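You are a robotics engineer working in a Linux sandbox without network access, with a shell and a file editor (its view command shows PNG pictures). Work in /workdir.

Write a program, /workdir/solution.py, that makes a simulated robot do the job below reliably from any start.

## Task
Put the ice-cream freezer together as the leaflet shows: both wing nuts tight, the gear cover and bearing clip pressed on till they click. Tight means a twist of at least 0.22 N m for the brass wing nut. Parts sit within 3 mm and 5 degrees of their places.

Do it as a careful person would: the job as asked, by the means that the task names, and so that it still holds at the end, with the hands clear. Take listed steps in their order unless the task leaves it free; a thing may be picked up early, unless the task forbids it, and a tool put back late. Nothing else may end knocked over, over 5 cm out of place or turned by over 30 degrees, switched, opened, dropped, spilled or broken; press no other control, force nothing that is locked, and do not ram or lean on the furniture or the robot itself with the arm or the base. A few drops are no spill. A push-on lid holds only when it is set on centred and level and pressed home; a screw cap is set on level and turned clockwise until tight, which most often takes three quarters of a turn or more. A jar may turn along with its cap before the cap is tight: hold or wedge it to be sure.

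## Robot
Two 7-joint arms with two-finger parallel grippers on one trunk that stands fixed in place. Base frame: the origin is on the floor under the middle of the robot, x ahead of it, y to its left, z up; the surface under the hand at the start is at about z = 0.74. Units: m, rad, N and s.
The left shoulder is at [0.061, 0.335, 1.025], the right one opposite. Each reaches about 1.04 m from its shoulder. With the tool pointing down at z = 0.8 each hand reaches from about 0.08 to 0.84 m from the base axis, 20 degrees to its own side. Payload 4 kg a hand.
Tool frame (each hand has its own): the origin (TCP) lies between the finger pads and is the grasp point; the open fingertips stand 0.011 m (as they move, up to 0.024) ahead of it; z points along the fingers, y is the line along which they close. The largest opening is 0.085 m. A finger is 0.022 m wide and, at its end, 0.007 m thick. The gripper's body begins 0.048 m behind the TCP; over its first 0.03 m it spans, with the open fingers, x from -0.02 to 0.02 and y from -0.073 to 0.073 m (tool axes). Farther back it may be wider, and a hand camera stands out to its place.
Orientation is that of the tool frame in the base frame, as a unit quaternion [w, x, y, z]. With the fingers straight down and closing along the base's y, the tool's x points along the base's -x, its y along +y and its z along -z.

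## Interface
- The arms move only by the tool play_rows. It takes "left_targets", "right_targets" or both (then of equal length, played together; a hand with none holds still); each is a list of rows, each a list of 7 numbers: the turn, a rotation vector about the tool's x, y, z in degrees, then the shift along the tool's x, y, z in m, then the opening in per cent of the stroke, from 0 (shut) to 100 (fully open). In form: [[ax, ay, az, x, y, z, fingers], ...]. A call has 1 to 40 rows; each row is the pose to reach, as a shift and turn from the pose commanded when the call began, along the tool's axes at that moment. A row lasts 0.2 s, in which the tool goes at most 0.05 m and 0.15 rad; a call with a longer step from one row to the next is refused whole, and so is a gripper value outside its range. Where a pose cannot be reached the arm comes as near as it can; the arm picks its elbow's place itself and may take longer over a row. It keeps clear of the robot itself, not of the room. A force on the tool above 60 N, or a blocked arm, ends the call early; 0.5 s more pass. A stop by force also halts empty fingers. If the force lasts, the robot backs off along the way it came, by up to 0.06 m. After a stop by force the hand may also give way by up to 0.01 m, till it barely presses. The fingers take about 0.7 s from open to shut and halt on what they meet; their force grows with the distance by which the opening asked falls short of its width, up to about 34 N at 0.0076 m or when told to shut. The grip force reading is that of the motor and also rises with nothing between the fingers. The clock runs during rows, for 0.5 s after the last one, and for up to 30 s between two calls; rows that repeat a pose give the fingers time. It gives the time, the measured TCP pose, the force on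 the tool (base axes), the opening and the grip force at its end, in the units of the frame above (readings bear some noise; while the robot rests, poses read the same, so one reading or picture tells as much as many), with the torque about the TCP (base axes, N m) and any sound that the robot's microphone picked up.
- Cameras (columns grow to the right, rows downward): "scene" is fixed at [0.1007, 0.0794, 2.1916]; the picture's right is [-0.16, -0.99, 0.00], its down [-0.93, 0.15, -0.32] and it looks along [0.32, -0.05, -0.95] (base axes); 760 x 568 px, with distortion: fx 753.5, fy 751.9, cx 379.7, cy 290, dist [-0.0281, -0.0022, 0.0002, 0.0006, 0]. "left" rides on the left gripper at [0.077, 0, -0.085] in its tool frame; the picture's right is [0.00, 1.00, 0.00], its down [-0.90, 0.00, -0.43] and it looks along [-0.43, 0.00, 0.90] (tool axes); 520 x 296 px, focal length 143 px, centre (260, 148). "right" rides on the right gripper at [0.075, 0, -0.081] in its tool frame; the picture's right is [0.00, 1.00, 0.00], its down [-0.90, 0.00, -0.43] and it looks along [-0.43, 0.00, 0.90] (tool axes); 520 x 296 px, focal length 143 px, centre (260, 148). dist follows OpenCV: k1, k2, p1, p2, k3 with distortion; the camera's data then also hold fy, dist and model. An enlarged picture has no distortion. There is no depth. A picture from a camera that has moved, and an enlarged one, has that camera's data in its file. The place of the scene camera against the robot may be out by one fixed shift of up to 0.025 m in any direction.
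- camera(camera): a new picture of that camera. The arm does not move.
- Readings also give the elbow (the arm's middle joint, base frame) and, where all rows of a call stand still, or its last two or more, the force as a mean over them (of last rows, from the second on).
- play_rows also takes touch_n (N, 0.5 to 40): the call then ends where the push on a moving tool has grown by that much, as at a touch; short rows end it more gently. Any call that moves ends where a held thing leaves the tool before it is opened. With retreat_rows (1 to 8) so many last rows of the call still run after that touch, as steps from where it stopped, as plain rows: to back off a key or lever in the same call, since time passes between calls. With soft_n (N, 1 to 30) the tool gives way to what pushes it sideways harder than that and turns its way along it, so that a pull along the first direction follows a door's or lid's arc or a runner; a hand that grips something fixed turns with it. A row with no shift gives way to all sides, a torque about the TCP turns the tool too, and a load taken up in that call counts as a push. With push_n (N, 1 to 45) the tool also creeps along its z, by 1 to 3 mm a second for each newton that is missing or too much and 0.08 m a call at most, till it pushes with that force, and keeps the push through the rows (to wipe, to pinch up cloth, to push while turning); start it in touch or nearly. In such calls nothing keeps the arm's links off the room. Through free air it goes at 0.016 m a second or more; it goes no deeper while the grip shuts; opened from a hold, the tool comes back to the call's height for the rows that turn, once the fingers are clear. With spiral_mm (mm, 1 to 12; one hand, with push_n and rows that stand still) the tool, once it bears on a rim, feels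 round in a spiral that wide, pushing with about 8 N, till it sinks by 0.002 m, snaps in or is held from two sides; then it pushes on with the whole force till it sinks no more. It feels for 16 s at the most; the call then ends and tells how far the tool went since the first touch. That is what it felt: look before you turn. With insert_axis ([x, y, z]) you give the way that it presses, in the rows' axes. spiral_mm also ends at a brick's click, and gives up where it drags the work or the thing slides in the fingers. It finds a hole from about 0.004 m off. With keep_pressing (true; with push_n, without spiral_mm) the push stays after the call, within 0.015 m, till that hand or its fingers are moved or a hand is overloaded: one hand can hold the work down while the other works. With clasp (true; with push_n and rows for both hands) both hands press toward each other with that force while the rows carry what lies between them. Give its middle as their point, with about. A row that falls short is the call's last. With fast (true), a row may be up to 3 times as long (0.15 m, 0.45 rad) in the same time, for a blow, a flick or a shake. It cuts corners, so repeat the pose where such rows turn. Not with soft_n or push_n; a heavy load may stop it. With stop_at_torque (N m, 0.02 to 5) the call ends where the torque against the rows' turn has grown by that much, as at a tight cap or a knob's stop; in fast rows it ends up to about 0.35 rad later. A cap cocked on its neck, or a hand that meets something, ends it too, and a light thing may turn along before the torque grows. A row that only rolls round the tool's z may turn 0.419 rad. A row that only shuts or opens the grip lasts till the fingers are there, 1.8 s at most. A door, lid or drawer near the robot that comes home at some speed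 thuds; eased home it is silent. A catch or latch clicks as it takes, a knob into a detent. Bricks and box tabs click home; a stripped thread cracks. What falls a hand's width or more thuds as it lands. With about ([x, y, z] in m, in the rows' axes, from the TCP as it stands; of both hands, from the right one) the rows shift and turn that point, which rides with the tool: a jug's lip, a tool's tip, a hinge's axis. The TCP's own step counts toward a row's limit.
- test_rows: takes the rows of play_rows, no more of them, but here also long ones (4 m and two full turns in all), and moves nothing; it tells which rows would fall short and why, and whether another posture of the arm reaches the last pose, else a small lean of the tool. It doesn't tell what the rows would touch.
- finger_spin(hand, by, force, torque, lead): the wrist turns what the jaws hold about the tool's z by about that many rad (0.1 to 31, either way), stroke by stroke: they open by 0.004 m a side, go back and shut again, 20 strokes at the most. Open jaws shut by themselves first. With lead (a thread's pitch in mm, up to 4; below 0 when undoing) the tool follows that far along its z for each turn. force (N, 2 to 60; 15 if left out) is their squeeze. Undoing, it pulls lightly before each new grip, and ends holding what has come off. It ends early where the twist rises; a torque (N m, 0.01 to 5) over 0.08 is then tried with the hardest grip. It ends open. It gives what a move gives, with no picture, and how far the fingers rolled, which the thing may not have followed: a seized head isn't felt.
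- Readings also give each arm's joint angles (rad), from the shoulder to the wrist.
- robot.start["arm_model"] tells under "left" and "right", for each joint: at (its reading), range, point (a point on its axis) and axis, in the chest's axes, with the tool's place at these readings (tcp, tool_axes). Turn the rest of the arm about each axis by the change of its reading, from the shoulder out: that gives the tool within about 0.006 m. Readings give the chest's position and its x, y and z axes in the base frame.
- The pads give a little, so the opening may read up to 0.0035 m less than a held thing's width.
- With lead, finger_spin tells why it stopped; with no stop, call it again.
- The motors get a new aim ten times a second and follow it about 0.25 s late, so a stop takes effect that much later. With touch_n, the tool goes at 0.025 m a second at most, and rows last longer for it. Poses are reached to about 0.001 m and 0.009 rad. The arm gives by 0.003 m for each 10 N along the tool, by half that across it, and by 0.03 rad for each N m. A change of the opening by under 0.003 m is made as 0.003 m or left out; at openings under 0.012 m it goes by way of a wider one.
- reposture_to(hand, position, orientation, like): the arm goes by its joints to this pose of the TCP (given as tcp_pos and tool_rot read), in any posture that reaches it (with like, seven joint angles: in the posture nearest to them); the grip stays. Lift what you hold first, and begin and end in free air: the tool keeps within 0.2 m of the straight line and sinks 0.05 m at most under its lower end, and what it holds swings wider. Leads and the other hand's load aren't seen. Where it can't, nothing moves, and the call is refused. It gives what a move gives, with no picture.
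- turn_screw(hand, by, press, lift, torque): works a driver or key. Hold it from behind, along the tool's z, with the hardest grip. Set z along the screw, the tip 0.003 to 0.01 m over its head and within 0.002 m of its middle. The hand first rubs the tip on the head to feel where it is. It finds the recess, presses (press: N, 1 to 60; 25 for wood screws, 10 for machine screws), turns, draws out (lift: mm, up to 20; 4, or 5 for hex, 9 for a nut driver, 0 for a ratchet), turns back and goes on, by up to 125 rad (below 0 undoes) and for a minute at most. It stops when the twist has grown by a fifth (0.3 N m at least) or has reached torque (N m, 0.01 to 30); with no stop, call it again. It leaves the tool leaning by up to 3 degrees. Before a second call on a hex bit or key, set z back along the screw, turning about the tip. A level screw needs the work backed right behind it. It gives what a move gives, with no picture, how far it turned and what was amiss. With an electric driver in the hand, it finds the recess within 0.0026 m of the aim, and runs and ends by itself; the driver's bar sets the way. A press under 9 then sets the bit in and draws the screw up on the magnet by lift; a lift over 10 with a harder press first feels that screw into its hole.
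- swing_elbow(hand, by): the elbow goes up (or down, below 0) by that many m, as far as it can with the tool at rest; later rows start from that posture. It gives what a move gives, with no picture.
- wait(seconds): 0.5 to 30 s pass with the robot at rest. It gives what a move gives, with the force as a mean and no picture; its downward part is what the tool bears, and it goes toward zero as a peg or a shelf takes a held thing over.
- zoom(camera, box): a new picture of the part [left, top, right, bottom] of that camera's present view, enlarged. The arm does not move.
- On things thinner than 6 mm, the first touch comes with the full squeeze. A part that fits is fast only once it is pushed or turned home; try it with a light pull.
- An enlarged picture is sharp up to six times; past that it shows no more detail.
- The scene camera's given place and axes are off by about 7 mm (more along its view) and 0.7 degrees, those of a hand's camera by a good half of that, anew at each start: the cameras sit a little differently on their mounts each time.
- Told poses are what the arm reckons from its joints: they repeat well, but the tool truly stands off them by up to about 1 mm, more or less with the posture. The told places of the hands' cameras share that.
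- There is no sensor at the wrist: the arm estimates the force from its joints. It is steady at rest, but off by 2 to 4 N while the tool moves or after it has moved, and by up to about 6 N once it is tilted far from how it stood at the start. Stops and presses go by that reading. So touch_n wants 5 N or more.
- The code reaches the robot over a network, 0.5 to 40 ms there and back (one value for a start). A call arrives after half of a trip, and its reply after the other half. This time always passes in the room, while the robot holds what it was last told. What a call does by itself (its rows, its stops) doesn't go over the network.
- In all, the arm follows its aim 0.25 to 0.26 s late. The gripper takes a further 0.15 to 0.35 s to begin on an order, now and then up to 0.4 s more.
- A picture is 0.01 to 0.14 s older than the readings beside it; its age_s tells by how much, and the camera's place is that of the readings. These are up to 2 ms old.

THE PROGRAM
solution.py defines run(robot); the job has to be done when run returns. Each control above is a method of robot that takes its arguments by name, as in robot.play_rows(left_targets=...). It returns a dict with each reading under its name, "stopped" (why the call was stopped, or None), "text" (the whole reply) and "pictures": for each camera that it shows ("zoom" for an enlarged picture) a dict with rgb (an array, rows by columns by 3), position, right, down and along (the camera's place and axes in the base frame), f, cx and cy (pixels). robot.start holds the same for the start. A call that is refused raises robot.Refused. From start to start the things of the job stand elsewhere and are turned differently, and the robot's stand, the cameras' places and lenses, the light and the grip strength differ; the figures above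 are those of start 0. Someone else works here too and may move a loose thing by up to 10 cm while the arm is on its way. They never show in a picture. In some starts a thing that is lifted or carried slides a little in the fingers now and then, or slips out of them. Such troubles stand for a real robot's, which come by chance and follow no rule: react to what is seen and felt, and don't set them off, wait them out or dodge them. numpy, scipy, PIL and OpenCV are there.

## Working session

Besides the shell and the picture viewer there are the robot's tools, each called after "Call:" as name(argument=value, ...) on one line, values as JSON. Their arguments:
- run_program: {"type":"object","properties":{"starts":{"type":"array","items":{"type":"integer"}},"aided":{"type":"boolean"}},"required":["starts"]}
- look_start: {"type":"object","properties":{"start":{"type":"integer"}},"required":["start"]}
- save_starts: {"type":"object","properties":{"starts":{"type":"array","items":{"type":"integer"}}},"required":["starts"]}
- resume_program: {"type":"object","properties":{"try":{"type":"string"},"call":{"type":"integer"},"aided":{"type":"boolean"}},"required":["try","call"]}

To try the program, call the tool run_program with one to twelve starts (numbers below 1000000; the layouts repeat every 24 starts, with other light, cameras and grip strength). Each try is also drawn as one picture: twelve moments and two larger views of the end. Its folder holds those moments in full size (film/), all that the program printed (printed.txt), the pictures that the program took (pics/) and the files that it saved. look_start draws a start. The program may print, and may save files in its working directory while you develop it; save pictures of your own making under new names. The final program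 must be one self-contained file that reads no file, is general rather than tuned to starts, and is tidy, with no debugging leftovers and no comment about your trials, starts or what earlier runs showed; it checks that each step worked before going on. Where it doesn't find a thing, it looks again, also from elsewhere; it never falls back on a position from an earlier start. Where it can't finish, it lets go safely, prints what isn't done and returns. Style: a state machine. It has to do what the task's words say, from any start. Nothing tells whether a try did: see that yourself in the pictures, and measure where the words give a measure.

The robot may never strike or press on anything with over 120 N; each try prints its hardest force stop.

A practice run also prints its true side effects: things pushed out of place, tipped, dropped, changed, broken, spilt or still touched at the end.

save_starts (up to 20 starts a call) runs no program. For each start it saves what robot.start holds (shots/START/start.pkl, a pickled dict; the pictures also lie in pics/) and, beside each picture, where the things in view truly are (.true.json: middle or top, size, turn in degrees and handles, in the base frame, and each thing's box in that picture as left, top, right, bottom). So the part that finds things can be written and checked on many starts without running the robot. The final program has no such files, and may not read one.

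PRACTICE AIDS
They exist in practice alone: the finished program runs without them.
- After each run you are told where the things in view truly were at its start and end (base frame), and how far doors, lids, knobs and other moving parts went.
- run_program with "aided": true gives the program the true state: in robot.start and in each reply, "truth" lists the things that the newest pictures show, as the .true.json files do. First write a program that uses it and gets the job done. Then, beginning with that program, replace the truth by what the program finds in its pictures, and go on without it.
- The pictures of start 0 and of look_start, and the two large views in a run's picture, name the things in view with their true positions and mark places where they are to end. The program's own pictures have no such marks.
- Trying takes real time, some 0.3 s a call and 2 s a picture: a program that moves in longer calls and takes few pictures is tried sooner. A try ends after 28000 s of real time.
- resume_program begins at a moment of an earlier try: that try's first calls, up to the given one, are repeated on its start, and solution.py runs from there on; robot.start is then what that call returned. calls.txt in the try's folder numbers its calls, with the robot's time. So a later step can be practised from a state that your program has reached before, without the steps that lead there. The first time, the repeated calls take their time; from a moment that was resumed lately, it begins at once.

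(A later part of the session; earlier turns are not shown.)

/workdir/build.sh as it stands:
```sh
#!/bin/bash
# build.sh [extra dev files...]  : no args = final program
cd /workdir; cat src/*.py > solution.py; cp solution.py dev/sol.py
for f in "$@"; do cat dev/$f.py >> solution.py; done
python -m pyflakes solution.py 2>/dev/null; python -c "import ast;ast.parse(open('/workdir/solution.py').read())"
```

```bash
cd /workdir && ./build.sh && cat dev/plantest.py | head -60 && cat dev/hook.py && cat dev/sum.sh
```

```text
import sys,os,pickle,time; os.chdir('/tmp'); sys.path.insert(0,'/workdir/dev')
from surv import *
class R: Refused=Exception
for s in eval(sys.argv[1]):
    R.start=pickle.load(open(f'/workdir/shots/{s}/start.pkl','rb')); job=Job(R); job.things=true_things(s); stand=job.find(STAND)
    for t,at in zip(job.loose(SCRAPER),ON_STAND): t.anchor=stand; t.local=at
    tub=job.find(TUB); tub.done=True; tub.pose=pose(*tub.pose[:3,3],yaw=wrap(yaw_of(tub.pose)+45,180)-45)
    job.ground=[p[:2] for t in job.things for p in t.points if p[2]<TABLE+2]
    o=f'{s}:'; t0=time.time()
    while job.todo:
        try: job.choose()
        except Trouble as e:
            o+=f' **{job.part.kind.name}**'
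            if job.part.kind is TUB: break
            p=job.loose(job.step.kind)[0]; p.pose=job.base.pose@job.todo[0][1][0]; p.done=True; job.todo.pop(0); continue
        p=job.part; lean=Rotation.from_matrix((job.plan.hold@DOWN)[:3,:3]).as_euler('ZYX',degrees=True)[1]
        o+=f" {'>'*(job.place is None)}{p.kind.name.split()[-1][:3]}{job.plan.arm.side[0].upper()}{lean:.0f}"
        if p.kind is not TUB and job.place is None: o+=str(job.plan.place[:2,3])
        if p.kind is TUB: o+=str(np.round([*(job.plan.place-p.pose)[:2,3],wrap(yaw_of(job.plan.place)-yaw_of(p.pose))]))
        p.anchor=None; p.pose=job.plan.place
        if p.kind is CAN and job.place is not None: p.pose=pose(*p.pose[:3,3],yaw=yaw_of(tub.pose))
        if job.place is not None:
            if p.kind is NUT: p.pose=p.pose@pose(z=-7.7)
            p.pose=p.pose@job.step.rests[0]; p.done=True; job.todo.pop(0)
    print(o.replace('-0','0'),f'{time.time()-t0:.0f}s',flush=True)


# ================= development hooks =================
import pickle, time, traceback, os
AIDED_SURVEY = True
LOG = open('log.txt', 'w', buffering=1); VIEWS = []; FITS = []; G = dict(truth=[], t=0, job=None, state='', n=0)
NAMES = {'wooden freezer tub': TUB, 'cream cylinder': CAN, 'dasher': DASHER, 'white scraper': SCRAPER, 'cylinder lid': LID, 'blue gear frame': FRAME,
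         'black spacer': SPACER, 'brass crown gear': GEAR, 'freezer crank': CRANK, 'brass wing nut': NUT, 'blue gear cover': COVER, 'black bearing clip': CLIP}
def L(*a): print(f"[{G['n']:3d} {G['t']:6.1f}]", *a, file=LOG)
def f1(v, n=1): return '(' + ' '.join(f'{x:.{n}f}' for x in np.ravel(v)) + ')'
def P6(T): return f1(np.r_[T[:3, 3], Rotation.from_matrix(T[:3, :3]).as_euler('ZYX', degrees=True)])
def true_pose(t):
    k = NAMES[t['name']]; c = np.array(t['centre']) * 1000; z = t['foot_top_z'][0] * 1000; yaw = t['yaw']
    if k is FRAME: return pose(*c[:2], z, yaw=yaw) @ pose(y=-37)
    if k is SCRAPER: return pose(*c, yaw=yaw, pitch=t['tilt']) @ pose(-6.2, z=46)
    if k is CRANK: return pose(*c[:2], 740, yaw=yaw - 68.6) @ pose(-29.4, 26.7) @ k.rest
    return pose(*c[:2], z, yaw=yaw)
def near_truth(th):
    c = [t for t in G['truth'] if NAMES.get(t['name']) is th.kind]
    return min(c, key=lambda t: norm(np.array(t['centre']) * 1000 - th.middle)) if c else None
def tstr(th):
    t = near_truth(th)
    return '' if t is None else f"TRUE {f1(true_pose(t)[:3, 3], 0)} yaw {t['yaw']:.0f} tilt {t['tilt']}"
class Spy:
    def __init__(s, r): s.r = r; s.start = r.start; s.Refused = r.Refused; G['truth'] = r.start.get('truth') or []
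    def __getattr__(s, name):
        fn = getattr(s.r, name)
        def call(**k):
            G['n'] += 1
            r = fn(**k); G['t'] = r.get('time', G['t'])
            if r.get('truth'): G['truth'] = r['truth']
            if name not in ('camera', 'zoom'):
                h = k.get('hand') or ('left' if 'left_targets' in k else 'right'); rows = k.get(h + '_targets', [])
                o = {a: (np.round(b, 2).tolist() if not isinstance(b, str) else b) for a, b in k.items() if 'targets' not in a and a != 'hand'}
                x = {a: b for a, b in r.items() if not (a.split('_')[0] in ('left', 'right') or a.startswith('chest') or 'joints allow' in a or a in ('text', 'time', 'truth', 'pictures', 'stopped', 'stops so far'))}
                q = r[h + '_tool_rot']; T = rigid(Rotation.from_quat(q[1:] + q[:1]).as_matrix(), 1000 * np.array(r[h + '_tcp_pos']))
                err = ''
                if rows and G.get('from') is not None:
                    w = G['from'] @ twist(np.r_[np.array(rows[-1][3:6]) * 1000, rows[-1][:3]]); err = 'e' + f1(np.r_[T[:3, 3] - w[:3, 3], turn_of(T @ inv(w))])
                L(' ', h[0], name if name != 'play_rows' else f'{len(rows)}r', o or '', P6(T @ DOWN), err, 'F' + f1(r[h + '_ft_force'], 0), f"Tz{r[h + '_ft_torque'][2]:.2f} w{1000 * r[h + '_grip_width']:.1f} J{np.degrees(r[h + '_joint angles'][5]):.0f},{np.degrees(r[h + '_joint angles'][6]):.0f},{1000 * r[h + '_elbow'][2]:.0f}", r['stopped'] or '', x or '')
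            return r
        return call
_read = Arm.read
def read(s, r): _read(s, r); G.setdefault('last', {})[s.side] = s.pose
Arm.read = read
_pr = Spy.__getattr__
def ga(s, name):
    c = _pr(s, name)
    def call(**k):
        G['from'] = G['last']['left' if 'left_targets' in k else 'right'] if name == 'play_rows' else None
        return c(**k)
    return call
Spy.__getattr__ = ga
_view_of = Arm.view_of
def view_of(s, p):
    v = _view_of(s, p); v.id = len(VIEWS)
    VIEWS.append(dict(rgb=v.rgb, f=p['f'], cx=p['cx'], cy=p['cy'], side=s.side, tool=v.tool, width=v.width, mount=s.mount, truth=G['truth'], state=G['state'], call=G['n'], told_mount=s.told_mount))
    return v
Arm.view_of = view_of
def snap(things): return [(t.kind.name, t.pose, t.rest, t.done) for t in things]
_fit = fit
def note(th, a, views, others, freedom, blurs, r):
    d = inv(a) @ th.pose
    FITS.append(dict(kind=th.kind.name, before=a, after=th.pose, rest=th.rest, views=[v.id for v in views], others=snap([o for o in others if o is not th]), freedom=freedom, blurs=blurs, share=r, state=G['state'], mounts={x.side: x.mount for x in G['job'].arms}))
    L(f'  FIT#{len(FITS) - 1}', th.kind.name, [v.id for v in views], f'share {r:.2f}', 'd' + f1(np.r_[d[:3, 3], turn_of(d)]), P6(th.pose), tstr(th))
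def fit(th, views, others, freedom=FLAT, blurs=FINE, about=None):
    a = th.pose; r = _fit(th, views, others, freedom, blurs, about)
    if not G.get('quiet'): note(th, a, views, others, freedom, blurs, r)
    return r
_best = best_fit
def best_fit(th, guesses, views, others, freedom=FLAT, blurs=COARSE, about=None):
    q = G.get('quiet'); G['quiet'] = True; a = th.pose if len(guesses) == 0 else guesses[0]; r = _best(th, guesses, views, others, freedom, blurs, about); G['quiet'] = q
    if not q: note(th, a, views, others, freedom, blurs, r)
    return r
_loc = Search.locate
def locate(s, th, riders=()):
    G['quiet'] = True; r = _loc(s, th, riders); G['quiet'] = False; keep = th.pose; L('  LOCATE', r); s.refit(th, riders); th.pose = keep
    return r
Search.locate = locate
_fm = fit_mount
def fit_mount(arm, fv, blurs, thing=None, views=()):
    r = _fm(arm, fv, blurs, thing, views)
    if thing: L('  MOUNT', arm.side, f'{r:.2f}', P6(inv(rigid(arm.told_mount, CAMERA)) @ arm.mount), P6(thing.pose), tstr(thing))
    return r
_sink = Job.sink
def sink(s, seat, entries):
    r = _sink(s, seat, entries); L('  SUNK', s.part.kind.name, r, f'{s.height(seat):.1f}', 'off', f1((s.arm.pose - seat)[:2, 3])); return r
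Job.sink = sink
_fs = Job.follow_slide
def follow_slide(s):
    a = s.part.pose; t0 = time.process_time(); _fs(s); d = inv(a) @ s.part.pose; t = near_truth(s.part)
    tr = '' if t is None else f"true {f1(true_pose(t)[:3, 3] - a[:3, 3], 0)} tilt {t['tilt']}"
    L('  SLIDE' if norm(d - np.eye(4)) > 1e-6 else '  held', s.part.kind.name, f1(np.r_[(s.part.pose - a)[:3, 3], turn_of(d)]), tr, f'cpu {time.process_time() - t0:.1f}')
Job.follow_slide = follow_slide
_sn = Job.see_nut
def see_nut(s, turn=0.0):
    r = _sn(s, turn); L('  NUT', f'turn {turn:.0f} lag {r:.0f} screwed {s.part.screwed:.0f}'); return r
Job.see_nut = see_nut
SNAPS = []
_print = print
def print(*a, **k):
    _print(*a, **k) if k or not str(a[0]).startswith('Trouble') else None
    if not k: L('!!', *a)
def dev_run(robot):
    job = G['job'] = Job(Spy(robot))
    for name in STATES:
        def wrapped(fn=getattr(job, name), name=name):
            G['state'] = name
            t0 = time.process_time()
            if name == 'choose': SNAPS.append(dict(call=G['n'], mounts={x.side: x.mount for x in job.arms}, todo=[(STEPS.index(a), [i for i, p in enumerate(a.places) if p is b][0]) for a, b in job.todo], things=[(*x, job.things.index(t.anchor) if t.anchor in job.things else None) for x, t in zip(snap(job.things), job.things)]))
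            L('==', name, job.todo[0][0].kind.name if job.todo else '')
            r = fn()
            if name == 'choose' and r == job.approach:
                L('  PLAN', job.plan.arm.side, 'reloc' * (job.place is None), job.part.kind.name, f'cost {job.plan.cost:.1f}', P6(job.part.pose @ job.plan.hold @ DOWN), '->', P6(job.plan.place @ job.plan.hold @ DOWN), f'cpu {time.process_time() - t0:.1f}')
            return r
        setattr(job, name, wrapped)
    try: job.run()
    except Exception: L(traceback.format_exc()); print(traceback.format_exc()[-700:])
    finally:
        pickle.dump(dict(views=VIEWS, fits=FITS, snaps=SNAPS, told={x.side: x.told_mount.tolist() for x in job.arms}, things=snap(job.things), mounts={x.side: x.mount for x in job.arms}), open('dev.pkl', 'wb'))
        print('left', len(job.todo), 't', G['t'])
run = dev_run
STATES = 'wake survey calibrate choose approach grasp lift hand_over slide_tub aim insert set_down put_back release press run_down tighten check tick_off finish recover give_up'.split()
#!/bin/bash
# sum.sh RUN : troubles and slides of each start
for d in /workdir/runs/$1_start*; do echo "--- ${d##*/}"; grep -h "!!\|SLIDE\|SUNK.*False\|Traceback\|Error" $d/log.txt | grep -v "put together" | sed 's/ cpu.*//; s/Trouble: //; s/^\[ *\([0-9]*\) *[0-9.]*\] */\1 /' | cut -c1-130 | awk '{k=$0; sub(/^[0-9]+ /,"",k); if(k!=p)print; p=k}'; done
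```

```bash
cd /workdir && (python3 dev/plantest.py "range(0,12)" > /tmp/pt_a.txt 2>&1 & python3 dev/plantest.py "range(12,24)" > /tmp/pt_b.txt 2>&1; wait); cat /tmp/pt_a.txt /tmp/pt_b.txt | cut -c1-260; ./build.sh hook
```

```text
0: >tubL0[-15.   0.  75.] cylL0 dasL-10 scrL-5 scrL-15 lidL-5 spaL-10 spaL-10 fraR10 nutR0 nutR-20 geaL-5 craL0 covR-25 cliR0 4s
1: cylL0 dasL0 scrL0 scrL0 lidL0 spaL0 spaL-5 >covR-15[490. 210.] fraR0 nutL0 nutR-5 geaL0 craR-25 covL0 cliR-30 1s
2: >tubL0[-60.   0.  60.] cylL0 dasL-5 scrL0 scrL0 lidL0 spaL-10 spaR-25 fraR20 nutR-15 nutR-30 geaR-15 craL0 covL0 cliR-20 4s
3: cylL0 dasL0 scrL0 scrL0 lidL0 spaR0 spaL0 fraR-15 nutR0 nutR-35 geaL0 craL-5 covL-15 cliR-30 1s
4: cylL-20 dasL0 scrL0 scrL0 lidL0 spaL-10 spaL0 >cliR-15[520. 270.] fraR-5 nutR0 nutR-15 geaR-5 craR-15 covR-5 cliL-5 1s
5: cylL0 dasL0 scrL-20 scrL-30 lidL0 spaL0 spaL0 fraR-5 nutR0 nutR-15 geaR-5 craL0 covR-20 cliL-10 1s
6: cylL0 dasL0 scrL0 scrL-20 lidL0 spaL0 spaR0 >covL-15[490. -90.] fraR-10 nutL0 nutR-25 geaR-10 craR-20 covL0 cliR-25 1s
7: >tubL0[-15.   0.  75.] cylL0 dasL-5 scrL0 scrL0 lidL0 spaL0 spaL0 fraR15 nutR0 nutL-10 geaL0 craL0 covR-20 cliL-20 2s
8: cylL0 dasL-25 scrL-5 scrL-15 lidL-5 spaR0 spaL-10 >covR-15[460.  90.] fraR0 nutR0 nutR0 geaR0 craR-20 covR0 cliR-10 1s
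9: cylL-20 dasR-10 scrL-15 scrL-25 lidL-10 spaL0 spaL-25 fraR0 nutR0 nutR-15 geaR0 craR-5 covL-30 cliR-10 2s
10: cylL-10 dasL0 scrL0 scrL0 lidL0 spaL0 spaL0 fraR0 nutR0 nutR-15 geaL0 craL0 covR-20 cliL-10 1s
11: cylL0 dasL0 scrL0 scrL0 lidL0 spaL0 spaL-5 >covL-15[550. -90.] fraR-15 nutR-5 nutL0 geaL-10 craR-25 covL0 cliR-30 1s
12: >tubL0[ 0.  0. 45.] cylL0 dasL-5 scrL0 scrL-10 lidL0 spaR0 spaL0 fraR15 nutR0 nutR-30 geaR-15 craL-5 covR-15 cliR-25 3s
13: cylL-20 dasL-10 scrL0 scrL-5 lidL0 spaL0 spaL-10 >covR-35[550. 270.] fraR-15 nutR-5 nutR-25 geaL-10 craR-25 covL0 cliL-30 1s
14: cylL0 dasR-5 scrL-10 scrL-20 lidR-5 spaR0 spaL0 >cliR-30[460.  60.] fraR-25 nutR0 nutR-5 geaR0 craR-15 covR0 cliR-15 1s
15: >tubL0[-60.   0.  75.] cylL0 dasL-5 scrL-10 scrL-15 lidL0 spaR0 spaL-5 >covR0[460.  90.] fraR15 nutR0 nutL-15 geaR-15 craL0 covR-30 cliR0 4s
16: >tubR0[-15. -15.   0.] cylL-10 dasL0 scrL0 scrL0 lidL0 spaL0 spaR-5 fraR-20 nutL0 nutR0 geaR0 craR-5 covR0 cliR-10 3s
17: cylL-25 dasL-20 scrL0 scrL-5 lidL0 spaL0 spaR0 >cliR-35[ 550. -120.] fraR-10 nutR0 nutL0 geaL0 craR-20 covR-10 cliL-15 1s
18: cylL-10 dasL0 scrL-5 scrL-20 lidL0 spaL0 spaL0 >cliR-35[460.   0.] >fraR-30[550. 360.] fraL0 nutR0 nutR-25 geaL-5 craL-5 covR-15 cliL-10 1s
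19: cylL0 dasL0 scrL0 scrL0 lidL0 spaL0 spaR0 fraR0 nutR0 nutR-10 geaL-15 craL0 covR-20 cliL-10 1s
20: >tubR0[-30.  45.  15.] cylL-20 dasL-5 scrL0 scrL-5 lidL0 spaL0 spaR-20 >cliR-20[ 520. -120.] fraR-15 nutR0 nutR-10 geaL-25 craR-15 covR-5 cliL-15 6s
21: cylL0 dasL0 scrL0 scrL0 lidL0 spaL0 spaL-10 fraR-5 nutR0 nutR-15 geaL0 craR-20 covR-25 cliR-25 1s
22: >tubL0[ 0.  0. 60.] cylL0 dasL-5 scrL-5 scrL-20 lidL0 spaR0 spaL0 fraR-20 nutR0 nutL-25 geaL0 craL0 covR-15 cliR-5 2s
23: cylL-25 dasL-5 scrL-5 scrL-10 lidL-20 spaL0 spaL-15 fraR-10 nutR0 nutL0 geaR-10 craR-20 covR-10 cliR25 1s
```

Call:
run_program(starts=[97,99,106,107,108,112,114,115,116,117,118,119], aided=false)

```text
start 97: the program ran to its end; ended at 1347 s after 898 calls; force stops 0; side effects: none; picture: runs/023_start97/film.png
truly, at the start (base frame, m): wooden freezer tub middle [0.6, 0.03, 0.827], turned -90.0 degrees; cream cylinder middle [0.759, 0.172, 0.802], turned 95.0 degrees; dasher middle [0.559, 0.231, 0.82], turned 154.0 degrees; white scraper middle [0.731, 0.33, 0.804], turned -74.0 degrees; white scraper middle [0.712, 0.395, 0.804], turned 106.0 degrees; cylinder lid middle [0.541, 0.371, 0.749], turned -2.0 degrees; blue gear frame middle [0.627, -0.232, 0.76], turned 85.0 degrees; black spacer middle [0.437, 0.346, 0.753], turned -58.0 degrees; black spacer middle [0.47, 0.288, 0.753], turned 168.0 degrees; brass crown gear middle [0.44, 0.009, 0.751], turned 60.0 degrees; freezer crank middle [0.455, -0.225, 0.751], turned 161.0 degrees; brass wing nut middle [0.47, -0.08, 0.751], turned -54.0 degrees; brass wing nut middle [0.766, -0.381, 0.751], turned -103.0 degrees; blue gear cover middle [0.761, -0.003, 0.754], turned -51.0 degrees; black bearing clip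 middle [0.846, -0.146, 0.75], turned -115.0 degrees
truly, at the end (base frame, m): wooden freezer tub middle [0.602, 0.029, 0.827], turned -90.0 degrees; cream cylinder middle [0.603, 0.028, 0.814], turned 5.0 degrees; dasher middle [0.603, 0.029, 0.836], turned 91.0 degrees; white scraper middle [0.604, 0.004, 0.82], turned -89.0 degrees; cylinder lid middle [0.603, 0.029, 0.88], turned -11.0 degrees; blue gear frame middle [0.638, 0.029, 0.911], turned -90.0 degrees; black spacer middle [0.601, -0.07, 0.878], turned 3.0 degrees; black spacer middle [0.602, 0.128, 0.878], turned 165.0 degrees; brass crown gear middle [0.603, 0.029, 0.91], turned -175.0 degrees; freezer crank middle [0.699, 0.029, 0.892], turned -90.0 degrees; brass wing nut middle [0.603, 0.128, 0.91], turned 27.0 degrees; brass wing nut middle [0.601, -0.07, 0.91], turned -87.0 degrees; blue gear cover middle [0.601, 0.03, 0.941], turned -96.0 degrees; black bearing clip middle [0.698, 0.029, 0.925], turned -89.0 degrees
solution.py:1881: UserWarning: Gimbal lock detected. Setting third angle to zero since it is not possible to uniquely determine all angles.
  if not q: note(th, a, views, others, freedom, blurs, r)
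The freezer is put together.
left 0 t 1346.6

start 99: the program ran to its end; ended at 1083 s after 742 calls; force stops 0; side effects: none; picture: runs/023_start99/film.png
truly, at the start (base frame, m): wooden freezer tub middle [0.623, 0.1, 0.827], turned -95.0 degrees; cream cylinder middle [0.717, 0.301, 0.802], turned 108.0 degrees; dasher middle [0.567, 0.321, 0.82], turned 33.0 degrees; white scraper middle [0.731, 0.409, 0.804], turned -77.0 degrees; white scraper middle [0.715, 0.475, 0.804], turned 103.0 degrees; cylinder lid middle [0.506, 0.477, 0.749], turned -98.0 degrees; blue gear frame middle [0.691, -0.162, 0.76], turned -98.0 degrees; black spacer middle [0.451, 0.195, 0.753], turned 12.0 degrees; black spacer middle [0.445, 0.284, 0.753], turned -130.0 degrees; brass crown gear middle [0.468, 0.068, 0.751], turned -22.0 degrees; freezer crank middle [0.502, -0.195, 0.751], turned 143.0 degrees; brass wing nut middle [0.832, -0.128, 0.751], turned 155.0 degrees; brass wing nut middle [0.64, -0.442, 0.751], turned 23.0 degrees; blue gear cover middle [0.799, 0.163, 0.754], turned 161.0 degrees; black bearing clip middle [0.81, 0.001, 0.75], turned 111.0 degrees
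truly, at the end (base frame, m): wooden freezer tub middle [0.624, 0.1, 0.827], turned -95.0 degrees; cream cylinder middle [0.624, 0.1, 0.814], turned 87.0 degrees; dasher middle [0.626, 0.1, 0.836], turned 86.0 degrees; white scraper middle [0.627, 0.125, 0.82], turned 86.0 degrees; cylinder lid middle [0.625, 0.1, 0.88], turned -133.0 degrees; blue gear frame middle [0.66, 0.097, 0.911], turned -95.0 degrees; black spacer middle [0.614, 0.002, 0.878], turned -23.0 degrees; black spacer middle [0.633, 0.199, 0.878], turned -153.0 degrees; brass crown gear middle [0.626, 0.1, 0.91], turned 87.0 degrees; freezer crank middle [0.72, 0.091, 0.892], turned -95.0 degrees; brass wing nut middle [0.633, 0.199, 0.91], turned 100.0 degrees; brass wing nut middle [0.614, 0.002, 0.91], turned 89.0 degrees; blue gear cover middle [0.623, 0.1, 0.941], turned -174.0 degrees; black bearing clip middle [0.72, 0.091, 0.925], turned 85.0 degrees
The freezer is put together.
left 0 t 1083.5

start 106: the program ran to its end; ended at 1155 s after 798 calls; force stops 0; side effects: none; picture: runs/023_start106/film.png
truly, at the start (base frame, m): wooden freezer tub middle [0.576, 0.07, 0.827], turned -91.0 degrees; cream cylinder middle [0.764, 0.114, 0.802], turned 147.0 degrees; dasher middle [0.509, 0.287, 0.82], turned -62.0 degrees; white scraper middle [0.704, 0.279, 0.804], turned -74.0 degrees; white scraper middle [0.686, 0.345, 0.804], turned 106.0 degrees; cylinder lid middle [0.652, 0.457, 0.749], turned 44.0 degrees; blue gear frame middle [0.682, -0.193, 0.76], turned -94.0 degrees; black spacer middle [0.461, 0.505, 0.753], turned 130.0 degrees; black spacer middle [0.427, 0.151, 0.753], turned 180.0 degrees; brass crown gear middle [0.553, -0.096, 0.751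], turned -105.0 degrees; freezer crank middle [0.457, -0.157, 0.751], turned 153.0 degrees; brass wing nut middle [0.845, -0.312, 0.751], turned 93.0 degrees; brass wing nut middle [0.7, -0.4, 0.751], turned 55.0 degrees; blue gear cover middle [0.811, -0.034, 0.754], turned 179.0 degrees; black bearing clip middle [0.553, -0.211, 0.75], turned -167.0 degrees; drying stand middle [0.695, 0.312, 0.792], turned -74.0 degrees
truly, at the end (base frame, m): wooden freezer tub middle [0.574, 0.074, 0.827], turned -96.0 degrees; cream cylinder middle [0.575, 0.074, 0.814], turned 158.0 degrees; dasher middle [0.575, 0.073, 0.836], turned -95.0 degrees; white scraper middle [0.573, 0.048, 0.82], turned -95.0 degrees; white scraper middle [0.578, 0.098, 0.82], turned 85.0 degrees; cylinder lid middle [0.575, 0.073, 0.88], turned -6.0 degrees; blue gear frame middle [0.61, 0.071, 0.911], turned -96.0 degrees; black spacer middle [0.584, 0.173, 0.878], turned 79.0 degrees; black spacer middle [0.564, -0.024, 0.878], turned -141.0 degrees; brass crown gear middle [0.575, 0.073, 0.91], turned -96.0 degrees; freezer crank middle [0.671, 0.065, 0.892], turned -96.0 degrees; brass wing nut middle [0.584, 0.173, 0.91], turned 89.0 degrees; brass wing nut middle [0.564, -0.024, 0.91], turned 86.0 degrees; blue gear cover middle [0.574, 0.075, 0.941], turned -167.0 degrees; black bearing clip middle [0.67, 0.065, 0.925], turned -96.0 degrees
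The freezer is put together.
left 0 t 1155.2

start 107: the program ran to its end; ended at 1142 s after 766 calls; force stops 0; side effects: none; picture: runs/023_start107/film.png
truly, at the start (base frame, m): wooden freezer tub middle [0.627, 0.102, 0.827], turned -87.0 degrees; cream cylinder middle [0.772, 0.334, 0.802], turned -15.0 degrees; dasher middle [0.529, 0.345, 0.82], turned -22.0 degrees; white scraper middle [0.643, 0.484, 0.804], turned -117.0 degrees; white scraper middle [0.674, 0.544, 0.804], turned 63.0 degrees; cylinder lid middle [0.529, 0.541, 0.749], turned 19.0 degrees; blue gear frame middle [0.797, -0.243, 0.76], turned -85.0 degrees; black spacer middle [0.425, 0.496, 0.753], turned 151.0 degrees; black spacer middle [0.766, 0.232, 0.753], turned -84.0 degrees; brass crown gear middle [0.623, -0.15, 0.751], turned -111.0 degrees; freezer crank middle [0.465, -0.148, 0.751], turned 163.0 degrees; brass wing nut middle [0.49, 0.026, 0.751], turned -62.0 degrees; brass wing nut middle [0.578, -0.231, 0.751], turned -82.0 degrees; blue gear cover middle [0.791, 0.121, 0.754], turned -88.0 degrees; black bearing clip middle [0.64, -0.31, 0.75], turned -22.0 degrees
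truly, at the end (base frame, m): wooden freezer tub middle [0.628, 0.101, 0.827], turned -88.0 degrees; cream cylinder middle [0.629, 0.101, 0.814], turned -90.0 degrees; dasher middle [0.629, 0.1, 0.836], turned -87.0 degrees; white scraper middle [0.627, 0.125, 0.82], turned 93.0 degrees; white scraper middle [0.63, 0.075, 0.82], turned -87.0 degrees; cylinder lid middle [0.629, 0.1, 0.88], turned -38.0 degrees; blue gear frame middle [0.665, 0.102, 0.911], turned -88.0 degrees; black spacer middle [0.625, 0.2, 0.878], turned 108.0 degrees; black spacer middle [0.631, 0.002, 0.878], turned -110.0 degrees; brass crown gear middle [0.629, 0.099, 0.91], turned -86.0 degrees; freezer crank middle [0.724, 0.104, 0.892], turned -88.0 degrees; brass wing nut middle [0.625, 0.2, 0.91], turned 49.0 degrees; brass wing nut middle [0.631, 0.002, 0.91], turned -84.0 degrees; blue gear cover middle [0.628, 0.101, 0.941], turned -86.0 degrees; black bearing clip middle [0.725, 0.104, 0.925], turned -88.0 degrees; drying stand middle [0.658, 0.514, 0.792], turned -118.0 degrees
The freezer is put together.
left 0 t 1141.9

start 108: the program ran to its end; ended at 1196 s after 794 calls; force stops 0; side effects: none; picture: runs/023_start108/film.png
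truly, at the start (base frame, m): wooden freezer tub middle [0.652, 0.086, 0.827], turned 16.0 degrees; cream cylinder middle [0.74, 0.297, 0.802], turned 29.0 degrees; dasher middle [0.524, 0.276, 0.82], turned -85.0 degrees; white scraper middle [0.743, 0.416, 0.804], turned -88.0 degrees; white scraper middle [0.74, 0.484, 0.804], turned 92.0 degrees; cylinder lid middle [0.603, 0.435, 0.749], turned -99.0 degrees; blue gear frame middle [0.685, -0.178, 0.76], turned -91.0 degrees; black spacer middle [0.406, 0.212, 0.753], turned -2.0 degrees; black spacer middle [0.486, 0.479, 0.753], turned -19.0 degrees; brass crown gear middle [0.704, -0.393, 0.751], turned 77.0 degrees; freezer crank middle [0.545, -0.221, 0.751], turned 153.0 degrees; brass wing nut middle [0.627, -0.424, 0.751], turned -42.0 degrees; brass wing nut middle [0.851, -0.247, 0.751], turned 26.0 degrees; blue gear cover middle [0.821, -0.152, 0.754], turned 110.0 degrees; black bearing clip middle [0.54, -0.386, 0.75], turned 134.0 degrees
truly, at the end (base frame, m): wooden freezer tub middle [0.651, 0.088, 0.827], turned 60.0 degrees; cream cylinder middle [0.652, 0.087, 0.814], turned -1.0 degrees; dasher middle [0.652, 0.087, 0.836], turned -120.0 degrees; white scraper middle [0.664, 0.109, 0.82], turned 60.0 degrees; cylinder lid middle [0.652, 0.087, 0.88], turned -144.0 degrees; blue gear frame middle [0.62, 0.106, 0.911], turned 60.0 degrees; black spacer middle [0.602, 0.001, 0.878], turned -5.0 degrees; black spacer middle [0.701, 0.174, 0.878], turned -61.0 degrees; brass crown gear middle [0.653, 0.087, 0.91], turned 150.0 degrees; freezer crank middle [0.566, 0.136, 0.892], turned 60.0 degrees; brass wing nut middle [0.602, 0.002, 0.91], turned -94.0 degrees; brass wing nut middle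 [0.701, 0.174, 0.91], turned 38.0 degrees; blue gear cover middle [0.652, 0.087, 0.941], turned 125.0 degrees; black bearing clip middle [0.568, 0.135, 0.925], turned 61.0 degrees
solution.py:1881: UserWarning: Gimbal lock detected. Setting third angle to zero since it is not possible to uniquely determine all angles.
  if not q: note(th, a, views, others, freedom, blurs, r)
The freezer is put together.
left 0 t 1196.5

start 112: the program ran to its end; ended at 1119 s after 760 calls; force stops 0; side effects: none; picture: runs/023_start112/film.png
truly, at the start (base frame, m): wooden freezer tub middle [0.559, -0.006, 0.827], turned 177.0 degrees; cream cylinder middle [0.807, 0.271, 0.802], turned -26.0 degrees; dasher middle [0.634, 0.149, 0.82], turned 177.0 degrees; white scraper middle [0.645, 0.23, 0.804], turned -85.0 degrees; white scraper middle [0.639, 0.297, 0.804], turned 95.0 degrees; cylinder lid middle [0.522, 0.293, 0.749], turned -157.0 degrees; blue gear frame middle [0.858, -0.42, 0.76], turned -61.0 degrees; black spacer middle [0.748, -0.101, 0.753], turned 32.0 degrees; black spacer middle [0.62, 0.375, 0.753], turned 50.0 degrees; brass crown gear middle [0.561, -0.167, 0.751], turned -84.0 degrees; freezer crank middle [0.53, -0.338, 0.751], turned 169.0 degrees; brass wing nut middle [0.443, -0.151, 0.751], turned -30.0 degrees; brass wing nut middle [0.611, -0.464, 0.751], turned 82.0 degrees; blue gear cover middle [0.709, -0.19, 0.754], turned 148.0 degrees; black bearing clip middle [0.799, -0.212, 0.75], turned 126.0 degrees
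truly, at the end (base frame, m): wooden freezer tub middle [0.542, -0.015, 0.827], turned -180.0 degrees; cream cylinder middle [0.542, -0.015, 0.814], turned -93.0 degrees; dasher middle [0.544, -0.016, 0.836], turned 178.0 degrees; white scraper middle [0.569, -0.017, 0.82], turned -2.0 degrees; white scraper middle [0.518, -0.015, 0.82], turned 178.0 degrees; cylinder lid middle [0.543, -0.016, 0.88], turned -158.0 degrees; blue gear frame middle [0.541, 0.021, 0.911], turned 0.0 degrees; black spacer middle [0.641, -0.015, 0.878], turned 46.0 degrees; black spacer middle [0.442, -0.015, 0.878], turned 20.0 degrees; brass crown gear middle [0.544, -0.016, 0.91], turned -94.0 degrees; freezer crank middle [0.541, 0.082, 0.892], turned 0.0 degrees; brass wing nut middle [0.443, -0.015, 0.91], turned 20.0 degrees; brass wing nut middle [0.641, -0.015, 0.91], turned 91.0 degrees; blue gear cover middle [0.541, -0.016, 0.941], turned 164.0 degrees; black bearing clip middle [0.541, 0.081, 0.925], turned -180.0 degrees; drying stand middle [0.642, 0.264, 0.792], turned -84.0 degrees
The freezer is put together.
left 0 t 1119.4

start 114: the program ran to its end; ended at 1178 s after 790 calls; force stops 0; side effects: none; picture: runs/023_start114/film.png
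truly, at the start (base frame, m): wooden freezer tub middle [0.621, 0.1, 0.827], turned -89.0 degrees; cream cylinder middle [0.778, 0.128, 0.802], turned -8.0 degrees; dasher middle [0.449, 0.148, 0.82], turned 72.0 degrees; white scraper middle [0.766, 0.34, 0.804], turned -98.0 degrees; white scraper middle [0.774, 0.407, 0.804], turned 82.0 degrees; cylinder lid middle [0.616, 0.324, 0.749], turned 54.0 degrees; blue gear frame middle [0.754, -0.382, 0.76], turned 116.0 degrees; black spacer middle [0.515, 0.429, 0.753], turned 138.0 degrees; black spacer middle [0.517, 0.288, 0.753], turned 98.0 degrees; brass crown gear middle [0.461, -0.268, 0.751], turned 112.0 degrees; freezer crank middle [0.449, -0.136, 0.751], turned 160.0 degrees; brass wing nut middle [0.623, -0.122, 0.751], turned 102.0 degrees; brass wing nut middle [0.866, -0.155, 0.751], turned 119.0 degrees; blue gear cover middle [0.721, -0.103, 0.754], turned 1.0 degrees; black bearing clip middle [0.499, 0.056, 0.75], turned -8.0 degrees
truly, at the end (base frame, m): wooden freezer tub middle [0.621, 0.1, 0.827], turned -91.0 degrees; cream cylinder middle [0.621, 0.1, 0.814], turned -62.0 degrees; dasher middle [0.622, 0.099, 0.836], turned 88.0 degrees; cylinder lid middle [0.621, 0.1, 0.88], turned 24.0 degrees; blue gear frame middle [0.658, 0.1, 0.911], turned -91.0 degrees; black spacer middle [0.622, 0.2, 0.878], turned 108.0 degrees; black spacer middle [0.62, 0.001, 0.878], turned 65.0 degrees; brass crown gear middle [0.622, 0.099, 0.91], turned 178.0 degrees; freezer crank middle [0.719, 0.099, 0.892], turned -91.0 degrees; brass wing nut middle [0.62, 0.001, 0.91], turned 87.0 degrees; brass wing nut middle [0.623, 0.199, 0.91], turned 103.0 degrees; blue gear cover middle [0.621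, 0.101, 0.941], turned 30.0 degrees; black bearing clip middle [0.718, 0.1, 0.925], turned 90.0 degrees
The freezer is put together.
left 0 t 1177.9

start 115: the program ran to its end; ended at 1351 s after 882 calls; force stops 0; side effects: none; picture: runs/023_start115/film.png
truly, at the start (base frame, m): wooden freezer tub middle [0.58, 0.064, 0.827], turned -90.0 degrees; cream cylinder middle [0.744, 0.223, 0.802], turned -99.0 degrees; dasher middle [0.456, 0.27, 0.82], turned -126.0 degrees; white scraper middle [0.705, 0.356, 0.804], turned -90.0 degrees; white scraper middle [0.705, 0.424, 0.804], turned 90.0 degrees; cylinder lid middle [0.497, 0.403, 0.749], turned -85.0 degrees; blue gear frame middle [0.676, -0.203, 0.76], turned -92.0 degrees; black spacer middle [0.44, 0.125, 0.753], turned 66.0 degrees; black spacer middle [0.667, 0.543, 0.753], turned -8.0 degrees; brass crown gear middle [0.803, 0.09, 0.751], turned 110.0 degrees; freezer crank middle [0.466, -0.195, 0.751], turned 150.0 degrees; brass wing nut middle [0.603, -0.433, 0.751], turned -34.0 degrees; brass wing nut middle [0.762, -0.395, 0.751], turned 126.0 degrees; blue gear cover middle [0.867, -0.312, 0.754], turned 18.0 degrees; black bearing clip middle [0.577, -0.194, 0.75], turned -94.0 degrees; drying stand middle [0.705, 0.39, 0.792], turned -90.0 degrees
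truly, at the end (base frame, m): wooden freezer tub middle [0.58, 0.064, 0.827], turned -91.0 degrees; cream cylinder middle [0.58, 0.065, 0.814], turned -78.0 degrees; dasher middle [0.581, 0.066, 0.836], turned -89.0 degrees; white scraper middle [0.58, 0.091, 0.82], turned 91.0 degrees; cylinder lid middle [0.581, 0.065, 0.88], turned -131.0 degrees; blue gear frame middle [0.616, 0.064, 0.911], turned -91.0 degrees; black spacer middle [0.581, 0.164, 0.878], turned 125.0 degrees; black spacer middle [0.579, -0.035, 0.878], turned -54.0 degrees; brass crown gear middle [0.581, 0.066, 0.91], turned 94.0 degrees; freezer crank middle [0.677, 0.063, 0.892], turned -91.0 degrees; brass wing nut middle [0.579, -0.035, 0.91], turned -92.0 degrees; brass wing nut middle [0.581, 0.163, 0.91], turned 110.0 degrees; blue gear cover middle [0.579, 0.064, 0.941], turned 62.0 degrees; black bearing clip middle [0.676, 0.063, 0.925], turned -91.0 degrees; drying stand middle [0.705, 0.39, 0.792], turned -91.0 degrees
solution.py:1881: UserWarning: Gimbal lock detected. Setting third angle to zero since it is not possible to uniquely determine all angles.
  if not q: note(th, a, views, others, freedom, blurs, r)
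solution.py:1876: UserWarning: Gimbal lock detected. Setting third angle to zero since it is not possible to uniquely determine all angles.
  if not G.get('quiet'): note(th, a, views, others, freedom, blurs, r)
The freezer is put together.
left 0 t 1351.2

start 116: the program ran to its end; ended at 1259 s after 844 calls; force stops 0; side effects: none; picture: runs/023_start116/film.png
truly, at the start (base frame, m): wooden freezer tub middle [0.657, -0.027, 0.827], turned -87.0 degrees; cream cylinder middle [0.837, 0.19, 0.802], turned 63.0 degrees; dasher middle [0.686, 0.178, 0.82], turned -68.0 degrees; white scraper middle [0.74, 0.286, 0.804], turned -87.0 degrees; white scraper middle [0.737, 0.354, 0.804], turned 93.0 degrees; cylinder lid middle [0.612, 0.316, 0.749], turned -87.0 degrees; blue gear frame middle [0.85, -0.477, 0.76], turned -78.0 degrees; black spacer middle [0.548, 0.15, 0.753], turned 130.0 degrees; black spacer middle [0.51, 0.32, 0.753], turned -118.0 degrees; brass crown gear middle [0.51, -0.051, 0.751], turned -4.0 degrees; freezer crank middle [0.525, -0.252, 0.751], turned 161.0 degrees; brass wing nut middle [0.637, -0.343, 0.751], turned -91.0 degrees; brass wing nut middle [0.617, -0.461, 0.751], turned -73.0 degrees; blue gear cover middle [0.708, -0.252, 0.754], turned 156.0 degrees; black bearing clip middle [0.788, -0.042, 0.75], turned -132.0 degrees
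truly, at the end (base frame, m): wooden freezer tub middle [0.624, 0.02, 0.827], turned -76.0 degrees; cream cylinder middle [0.623, 0.019, 0.814], turned 12.0 degrees; dasher middle [0.622, 0.02, 0.836], turned -88.0 degrees; white scraper middle [0.623, -0.005, 0.82], turned -88.0 degrees; cylinder lid middle [0.623, 0.019, 0.88], turned -120.0 degrees; blue gear frame middle [0.659, 0.029, 0.911], turned -76.0 degrees; black spacer middle [0.648, -0.076, 0.878], turned 129.0 degrees; black spacer middle [0.599, 0.116, 0.878], turned -149.0 degrees; brass crown gear middle [0.623, 0.02, 0.91], turned -88.0 degrees; freezer crank middle [0.717, 0.044, 0.892], turned -76.0 degrees; brass wing nut middle [0.599, 0.116, 0.91], turned -74.0 degrees; brass wing nut middle [0.648, -0.076, 0.91], turned -98.0 degrees; blue gear cover middle [0.623, 0.02, 0.941], turned -175.0 degrees; black bearing clip middle [0.717, 0.044, 0.925], turned -75.0 degrees
solution.py:1881: UserWarning: Gimbal lock detected. Setting third angle to zero since it is not possible to uniquely determine all angles.
  if not q: note(th, a, views, others, freedom, blurs, r)
The freezer is put together.
left 0 t 1258.5

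start 117: the program ran to its end; ended at 1277 s after 852 calls; force stops 0; side effects: none; picture: runs/023_start117/film.png
truly, at the start (base frame, m): wooden freezer tub middle [0.6, 0.08, 0.827], turned -90.0 degrees; cream cylinder middle [0.651, 0.28, 0.802], turned -178.0 degrees; dasher middle [0.444, 0.217, 0.82], turned 176.0 degrees; white scraper middle [0.689, 0.389, 0.804], turned -88.0 degrees; white scraper middle [0.686, 0.457, 0.804], turned 92.0 degrees; cylinder lid middle [0.517, 0.391, 0.749], turned -115.0 degrees; blue gear frame middle [0.667, -0.182, 0.76], turned -75.0 degrees; black spacer middle [0.797, 0.347, 0.753], turned 172.0 degrees; black spacer middle [0.454, 0.011, 0.753], turned -84.0 degrees; brass crown gear middle [0.741, 0.138, 0.751], turned 89.0 degrees; freezer crank middle [0.491, -0.171, 0.751], turned 165.0 degrees; brass wing nut middle [0.774, -0.354, 0.751], turned -136.0 degrees; brass wing nut middle [0.531, -0.395, 0.751], turned -30.0 degrees; blue gear cover middle [0.756, 0.005, 0.754], turned 2.0 degrees; black bearing clip middle [0.672, -0.371, 0.75], turned 9.0 degrees
truly, at the end (base frame, m): wooden freezer tub middle [0.601, 0.08, 0.827], turned -93.0 degrees; cream cylinder middle [0.601, 0.079, 0.814], turned 155.0 degrees; dasher middle [0.602, 0.079, 0.836], turned 88.0 degrees; white scraper middle [0.601, 0.054, 0.82], turned -92.0 degrees; cylinder lid middle [0.602, 0.079, 0.88], turned -153.0 degrees; blue gear frame middle [0.638, 0.078, 0.911], turned -93.0 degrees; black spacer middle [0.606, 0.179, 0.878], turned 155.0 degrees; black spacer middle [0.597, -0.019, 0.878], turned -132.0 degrees; freezer crank middle [0.697, 0.076, 0.892], turned -93.0 degrees; brass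 wing nut middle [0.606, 0.179, 0.91], turned -74.0 degrees; brass wing nut middle [0.597, -0.019, 0.91], turned -100.0 degrees; blue gear cover middle [0.601, 0.08, 0.941], turned -16.0 degrees; black bearing clip middle [0.697, 0.076, 0.925], turned 87.0 degrees; drying stand middle [0.688, 0.422, 0.792], turned -88.0 degrees
solution.py:1881: UserWarning: Gimbal lock detected. Setting third angle to zero since it is not possible to uniquely determine all angles.
  if not q: note(th, a, views, others, freedom, blurs, r)
The freezer is put together.
left 0 t 1277.3

start 118: the program ran to its end; ended at 1948 s after 1375 calls; force stops 0; side effects: none; picture: runs/023_start118/film.png
truly, at the start (base frame, m): wooden freezer tub middle [0.659, 0.083, 0.827], turned 6.0 degrees; cream cylinder middle [0.78, 0.296, 0.802], turned -155.0 degrees; dasher middle [0.619, 0.263, 0.82], turned -165.0 degrees; white scraper middle [0.755, 0.411, 0.804], turned -111.0 degrees; white scraper middle [0.779, 0.474, 0.804], turned 69.0 degrees; cylinder lid middle [0.508, 0.457, 0.749], turned -109.0 degrees; blue gear frame middle [0.667, -0.188, 0.76], turned -111.0 degrees; black spacer middle [0.627, 0.426, 0.753], turned -124.0 degrees; black spacer middle [0.446, 0.062, 0.753], turned 140.0 degrees; brass crown gear middle [0.443, 0.141, 0.751], turned -154.0 degrees; freezer crank middle [0.475, -0.174, 0.751], turned 157.0 degrees; brass wing nut middle [0.457, -0.371, 0.751], turned -119.0 degrees; brass wing nut middle [0.72, -0.401, 0.751], turned 157.0 degrees; blue gear cover middle [0.797, -0.081, 0.754], turned -93.0 degrees; black bearing clip middle [0.573, -0.412, 0.75], turned -107.0 degrees; drying stand middle [0.767, 0.442, 0.792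], turned -111.0 degrees
truly, at the end (base frame, m): wooden freezer tub middle [0.656, 0.084, 0.827], turned 61.0 degrees; cream cylinder middle [0.656, 0.084, 0.814], turned 115.0 degrees; dasher middle [0.656, 0.084, 0.836], turned -119.0 degrees; cylinder lid middle [0.656, 0.083, 0.88], turned 164.0 degrees; blue gear frame middle [0.624, 0.101, 0.911], turned 61.0 degrees; black spacer middle [0.704, 0.17, 0.878], turned -149.0 degrees; black spacer middle [0.608, -0.003, 0.878], turned 131.0 degrees; brass crown gear middle [0.656, 0.084, 0.91], turned -117.0 degrees; freezer crank middle [0.57, 0.131, 0.892], turned 61.0 degrees; brass wing nut middle [0.704, 0.171, 0.91], turned -141.0 degrees; brass wing nut middle [0.608, -0.002, 0.91], turned 84.0 degrees; blue gear cover middle [0.656, 0.083, 0.941], turned -77.0 degrees; black bearing clip middle [0.573, 0.132, 0.937], turned -119.0 degrees
solution.py:1881: UserWarning: Gimbal lock detected. Setting third angle to zero since it is not possible to uniquely determine all angles.
  if not q: note(th, a, views, others, freedom, blurs, r)
Not done: bearing clip
left 1 t 1948.3

start 119: the program ran to its end; ended at 1132 s after 779 calls; force stops 0; side effects: none; picture: runs/023_start119/film.png
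truly, at the start (base frame, m): wooden freezer tub middle [0.65, 0.034, 0.827], turned -91.0 degrees; cream cylinder middle [0.831, 0.015, 0.802], turned 57.0 degrees; dasher middle [0.622, 0.258, 0.82], turned -104.0 degrees; white scraper middle [0.733, 0.391, 0.804], turned -69.0 degrees; white scraper middle [0.709, 0.454, 0.804], turned 111.0 degrees; cylinder lid middle [0.843, 0.209, 0.749], turned -151.0 degrees; blue gear frame middle [0.774, -0.27, 0.76], turned -84.0 degrees; black spacer middle [0.6, 0.45, 0.753], turned -8.0 degrees; black spacer middle [0.819, 0.453, 0.753], turned -37.0 degrees; brass crown gear middle [0.603, -0.253, 0.751], turned -91.0 degrees; freezer crank middle [0.51, -0.207, 0.751], turned 166.0 degrees; brass wing nut middle [0.495, -0.091, 0.751], turned -169.0 degrees; brass wing nut middle [0.666, -0.492, 0.751], turned -134.0 degrees; blue gear cover middle [0.784, -0.175, 0.754], turned -83.0 degrees; black bearing clip middle [0.608, -0.356, 0.75], turned -96.0 degrees
truly, at the end (base frame, m): wooden freezer tub middle [0.651, 0.035, 0.827], turned -91.0 degrees; cream cylinder middle [0.652, 0.034, 0.814], turned 17.0 degrees; dasher middle [0.653, 0.034, 0.836], turned -90.0 degrees; white scraper middle [0.653, 0.059, 0.82], turned 90.0 degrees; cylinder lid middle [0.652, 0.034, 0.88], turned -167.0 degrees; blue gear frame middle [0.688, 0.034, 0.911], turned -91.0 degrees; black spacer middle [0.653, 0.133, 0.878], turned -55.0 degrees; black spacer middle [0.65, -0.065, 0.878], turned -53.0 degrees; brass crown gear middle [0.653, 0.034, 0.91], turned -90.0 degrees; freezer crank middle [0.748, 0.032, 0.892], turned -91.0 degrees; brass wing nut middle [0.653, 0.134, 0.91], turned -133.0 degrees; brass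 wing nut middle [0.65, -0.064, 0.91], turned -96.0 degrees; blue gear cover middle [0.651, 0.034, 0.941], turned -69.0 degrees; black bearing clip middle [0.748, 0.033, 0.925], turned -91.0 degrees
The freezer is put together.
left 0 t 1132.5
```

```bash
cd /workdir && cp -r src /tmp/src_023 && dev/sum.sh 023
```

```text
--- 023_start106
95 SLIDE dasher (0.0 -0.7 -1.6 0.2 0.3 2.3) 
343 SLIDE wing nut (-0.2 -0.1 -2.5 0.2 0.3 0.4) 
474 SLIDE wing nut (-0.6 -0.4 -6.7 0.5 0.1 -0.5) 
595 !! the wing nut is not where its stud was
699 SLIDE crank (-0.4 -0.0 -4.0 -0.1 -0.6 0.7) 
798 !! left 0 t 1155.2
--- 023_start107
127 SLIDE scraper (-0.0 -1.6 -0.7 -0.1 2.3 -0.1) 
766 !! left 0 t 1141.9
--- 023_start108
76 SLIDE cream cylinder (0.7 1.8 -1.2 0.9 0.0 -0.0) 
107 SLIDE dasher (0.3 0.4 1.0 0.3 -0.2 2.1) 
139 SLIDE scraper (-0.3 -0.3 -1.8 -0.3 2.7 0.4) 
236 !! the spacer is not where it was
794 !! left 0 t 1196.5
--- 023_start112
78 SLIDE cream cylinder (9.4 -2.2 -6.4 3.5 -2.9 0.4) 
363 SLIDE wing nut (-0.5 0.2 -3.1 -0.1 -0.5 -0.4) 
760 !! left 0 t 1119.4
--- 023_start114
790 !! left 0 t 1177.9
--- 023_start115
64 SLIDE cream cylinder (-0.8 -0.3 -4.7 0.0 0.7 -0.1) 
140 SUNK scraper False 75.3 off (0.1 -0.4)
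147 SLIDE scraper (0.1 -3.2 -2.8 0.1 5.7 0.6) 
163 SUNK scraper False 3.4 off (0.7 -0.6)
190 SUNK scraper False 3.5 off (0.5 -0.6)
190 !! the scraper does not go in
192 !! the left arm could not reach its goal
201 !! the scraper has slipped out of the fingers
882 !! left 0 t 1351.2
--- 023_start116
64 !! the cream cylinder is not where it was
214 SLIDE scraper (0.5 -1.3 2.6 -0.1 0.1 -1.5) 
227 SUNK scraper False 3.3 off (0.2 -0.6)
844 !! left 0 t 1258.5
--- 023_start117
50 !! the cream cylinder is not where it was
203 SUNK scraper False 79.8 off (-0.2 1.0)
210 SLIDE scraper (0.1 0.7 2.0 -0.3 -26.9 0.3) 
222 SUNK scraper False 74.0 off (-0.1 0.2)
229 SLIDE scraper (0.1 2.8 1.0 -0.1 -2.0 0.1) 
754 SLIDE crank (0.0 -0.2 -6.3 -0.5 -0.6 0.2) 
852 !! left 0 t 1277.3
--- 023_start118
107 SLIDE dasher (2.3 0.6 -14.4 -0.2 -0.4 -2.6) 
114 SUNK dasher False 10.3 off (0.0 -0.6)
121 SLIDE dasher (-0.6 0.2 -9.8 0.0 -0.0 0.4) 
224 !! the lid has slipped out of the fingers
795 !! the bearing clip has slipped out of the fingers
845 SLIDE bearing clip (-3.3 2.2 -10.1 -0.0 -0.7 0.3) 
878 !! the bearing clip does not click home
1084 SLIDE bearing clip (-1.9 2.9 -4.0 0.0 0.1 -0.0) 
1113 !! the bearing clip does not click home
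1312 !! the bearing clip is not where it was
1374 !! the bearing clip was not found
1375 !! Not done: bearing clip
1375 !! left 1 t 1948.3
--- 023_start119
779 !! left 0 t 1132.5
--- 023_start97
165 SUNK scraper False 81.3 off (-0.3 -1.9)
172 SLIDE scraper (-0.1 -1.5 -0.5 -0.0 -26.3 -0.1) 
194 SUNK scraper False 15.5 off (-3.0 -4.6)
201 SLIDE scraper (-0.3 0.7 1.5 0.3 -0.9 0.3) 
288 !! the lid has slipped out of the fingers
864 SUNK bearing clip False 7.0 off (-0.1 1.7)
898 !! left 0 t 1346.6
--- 023_start99
742 !! left 0 t 1083.5
```

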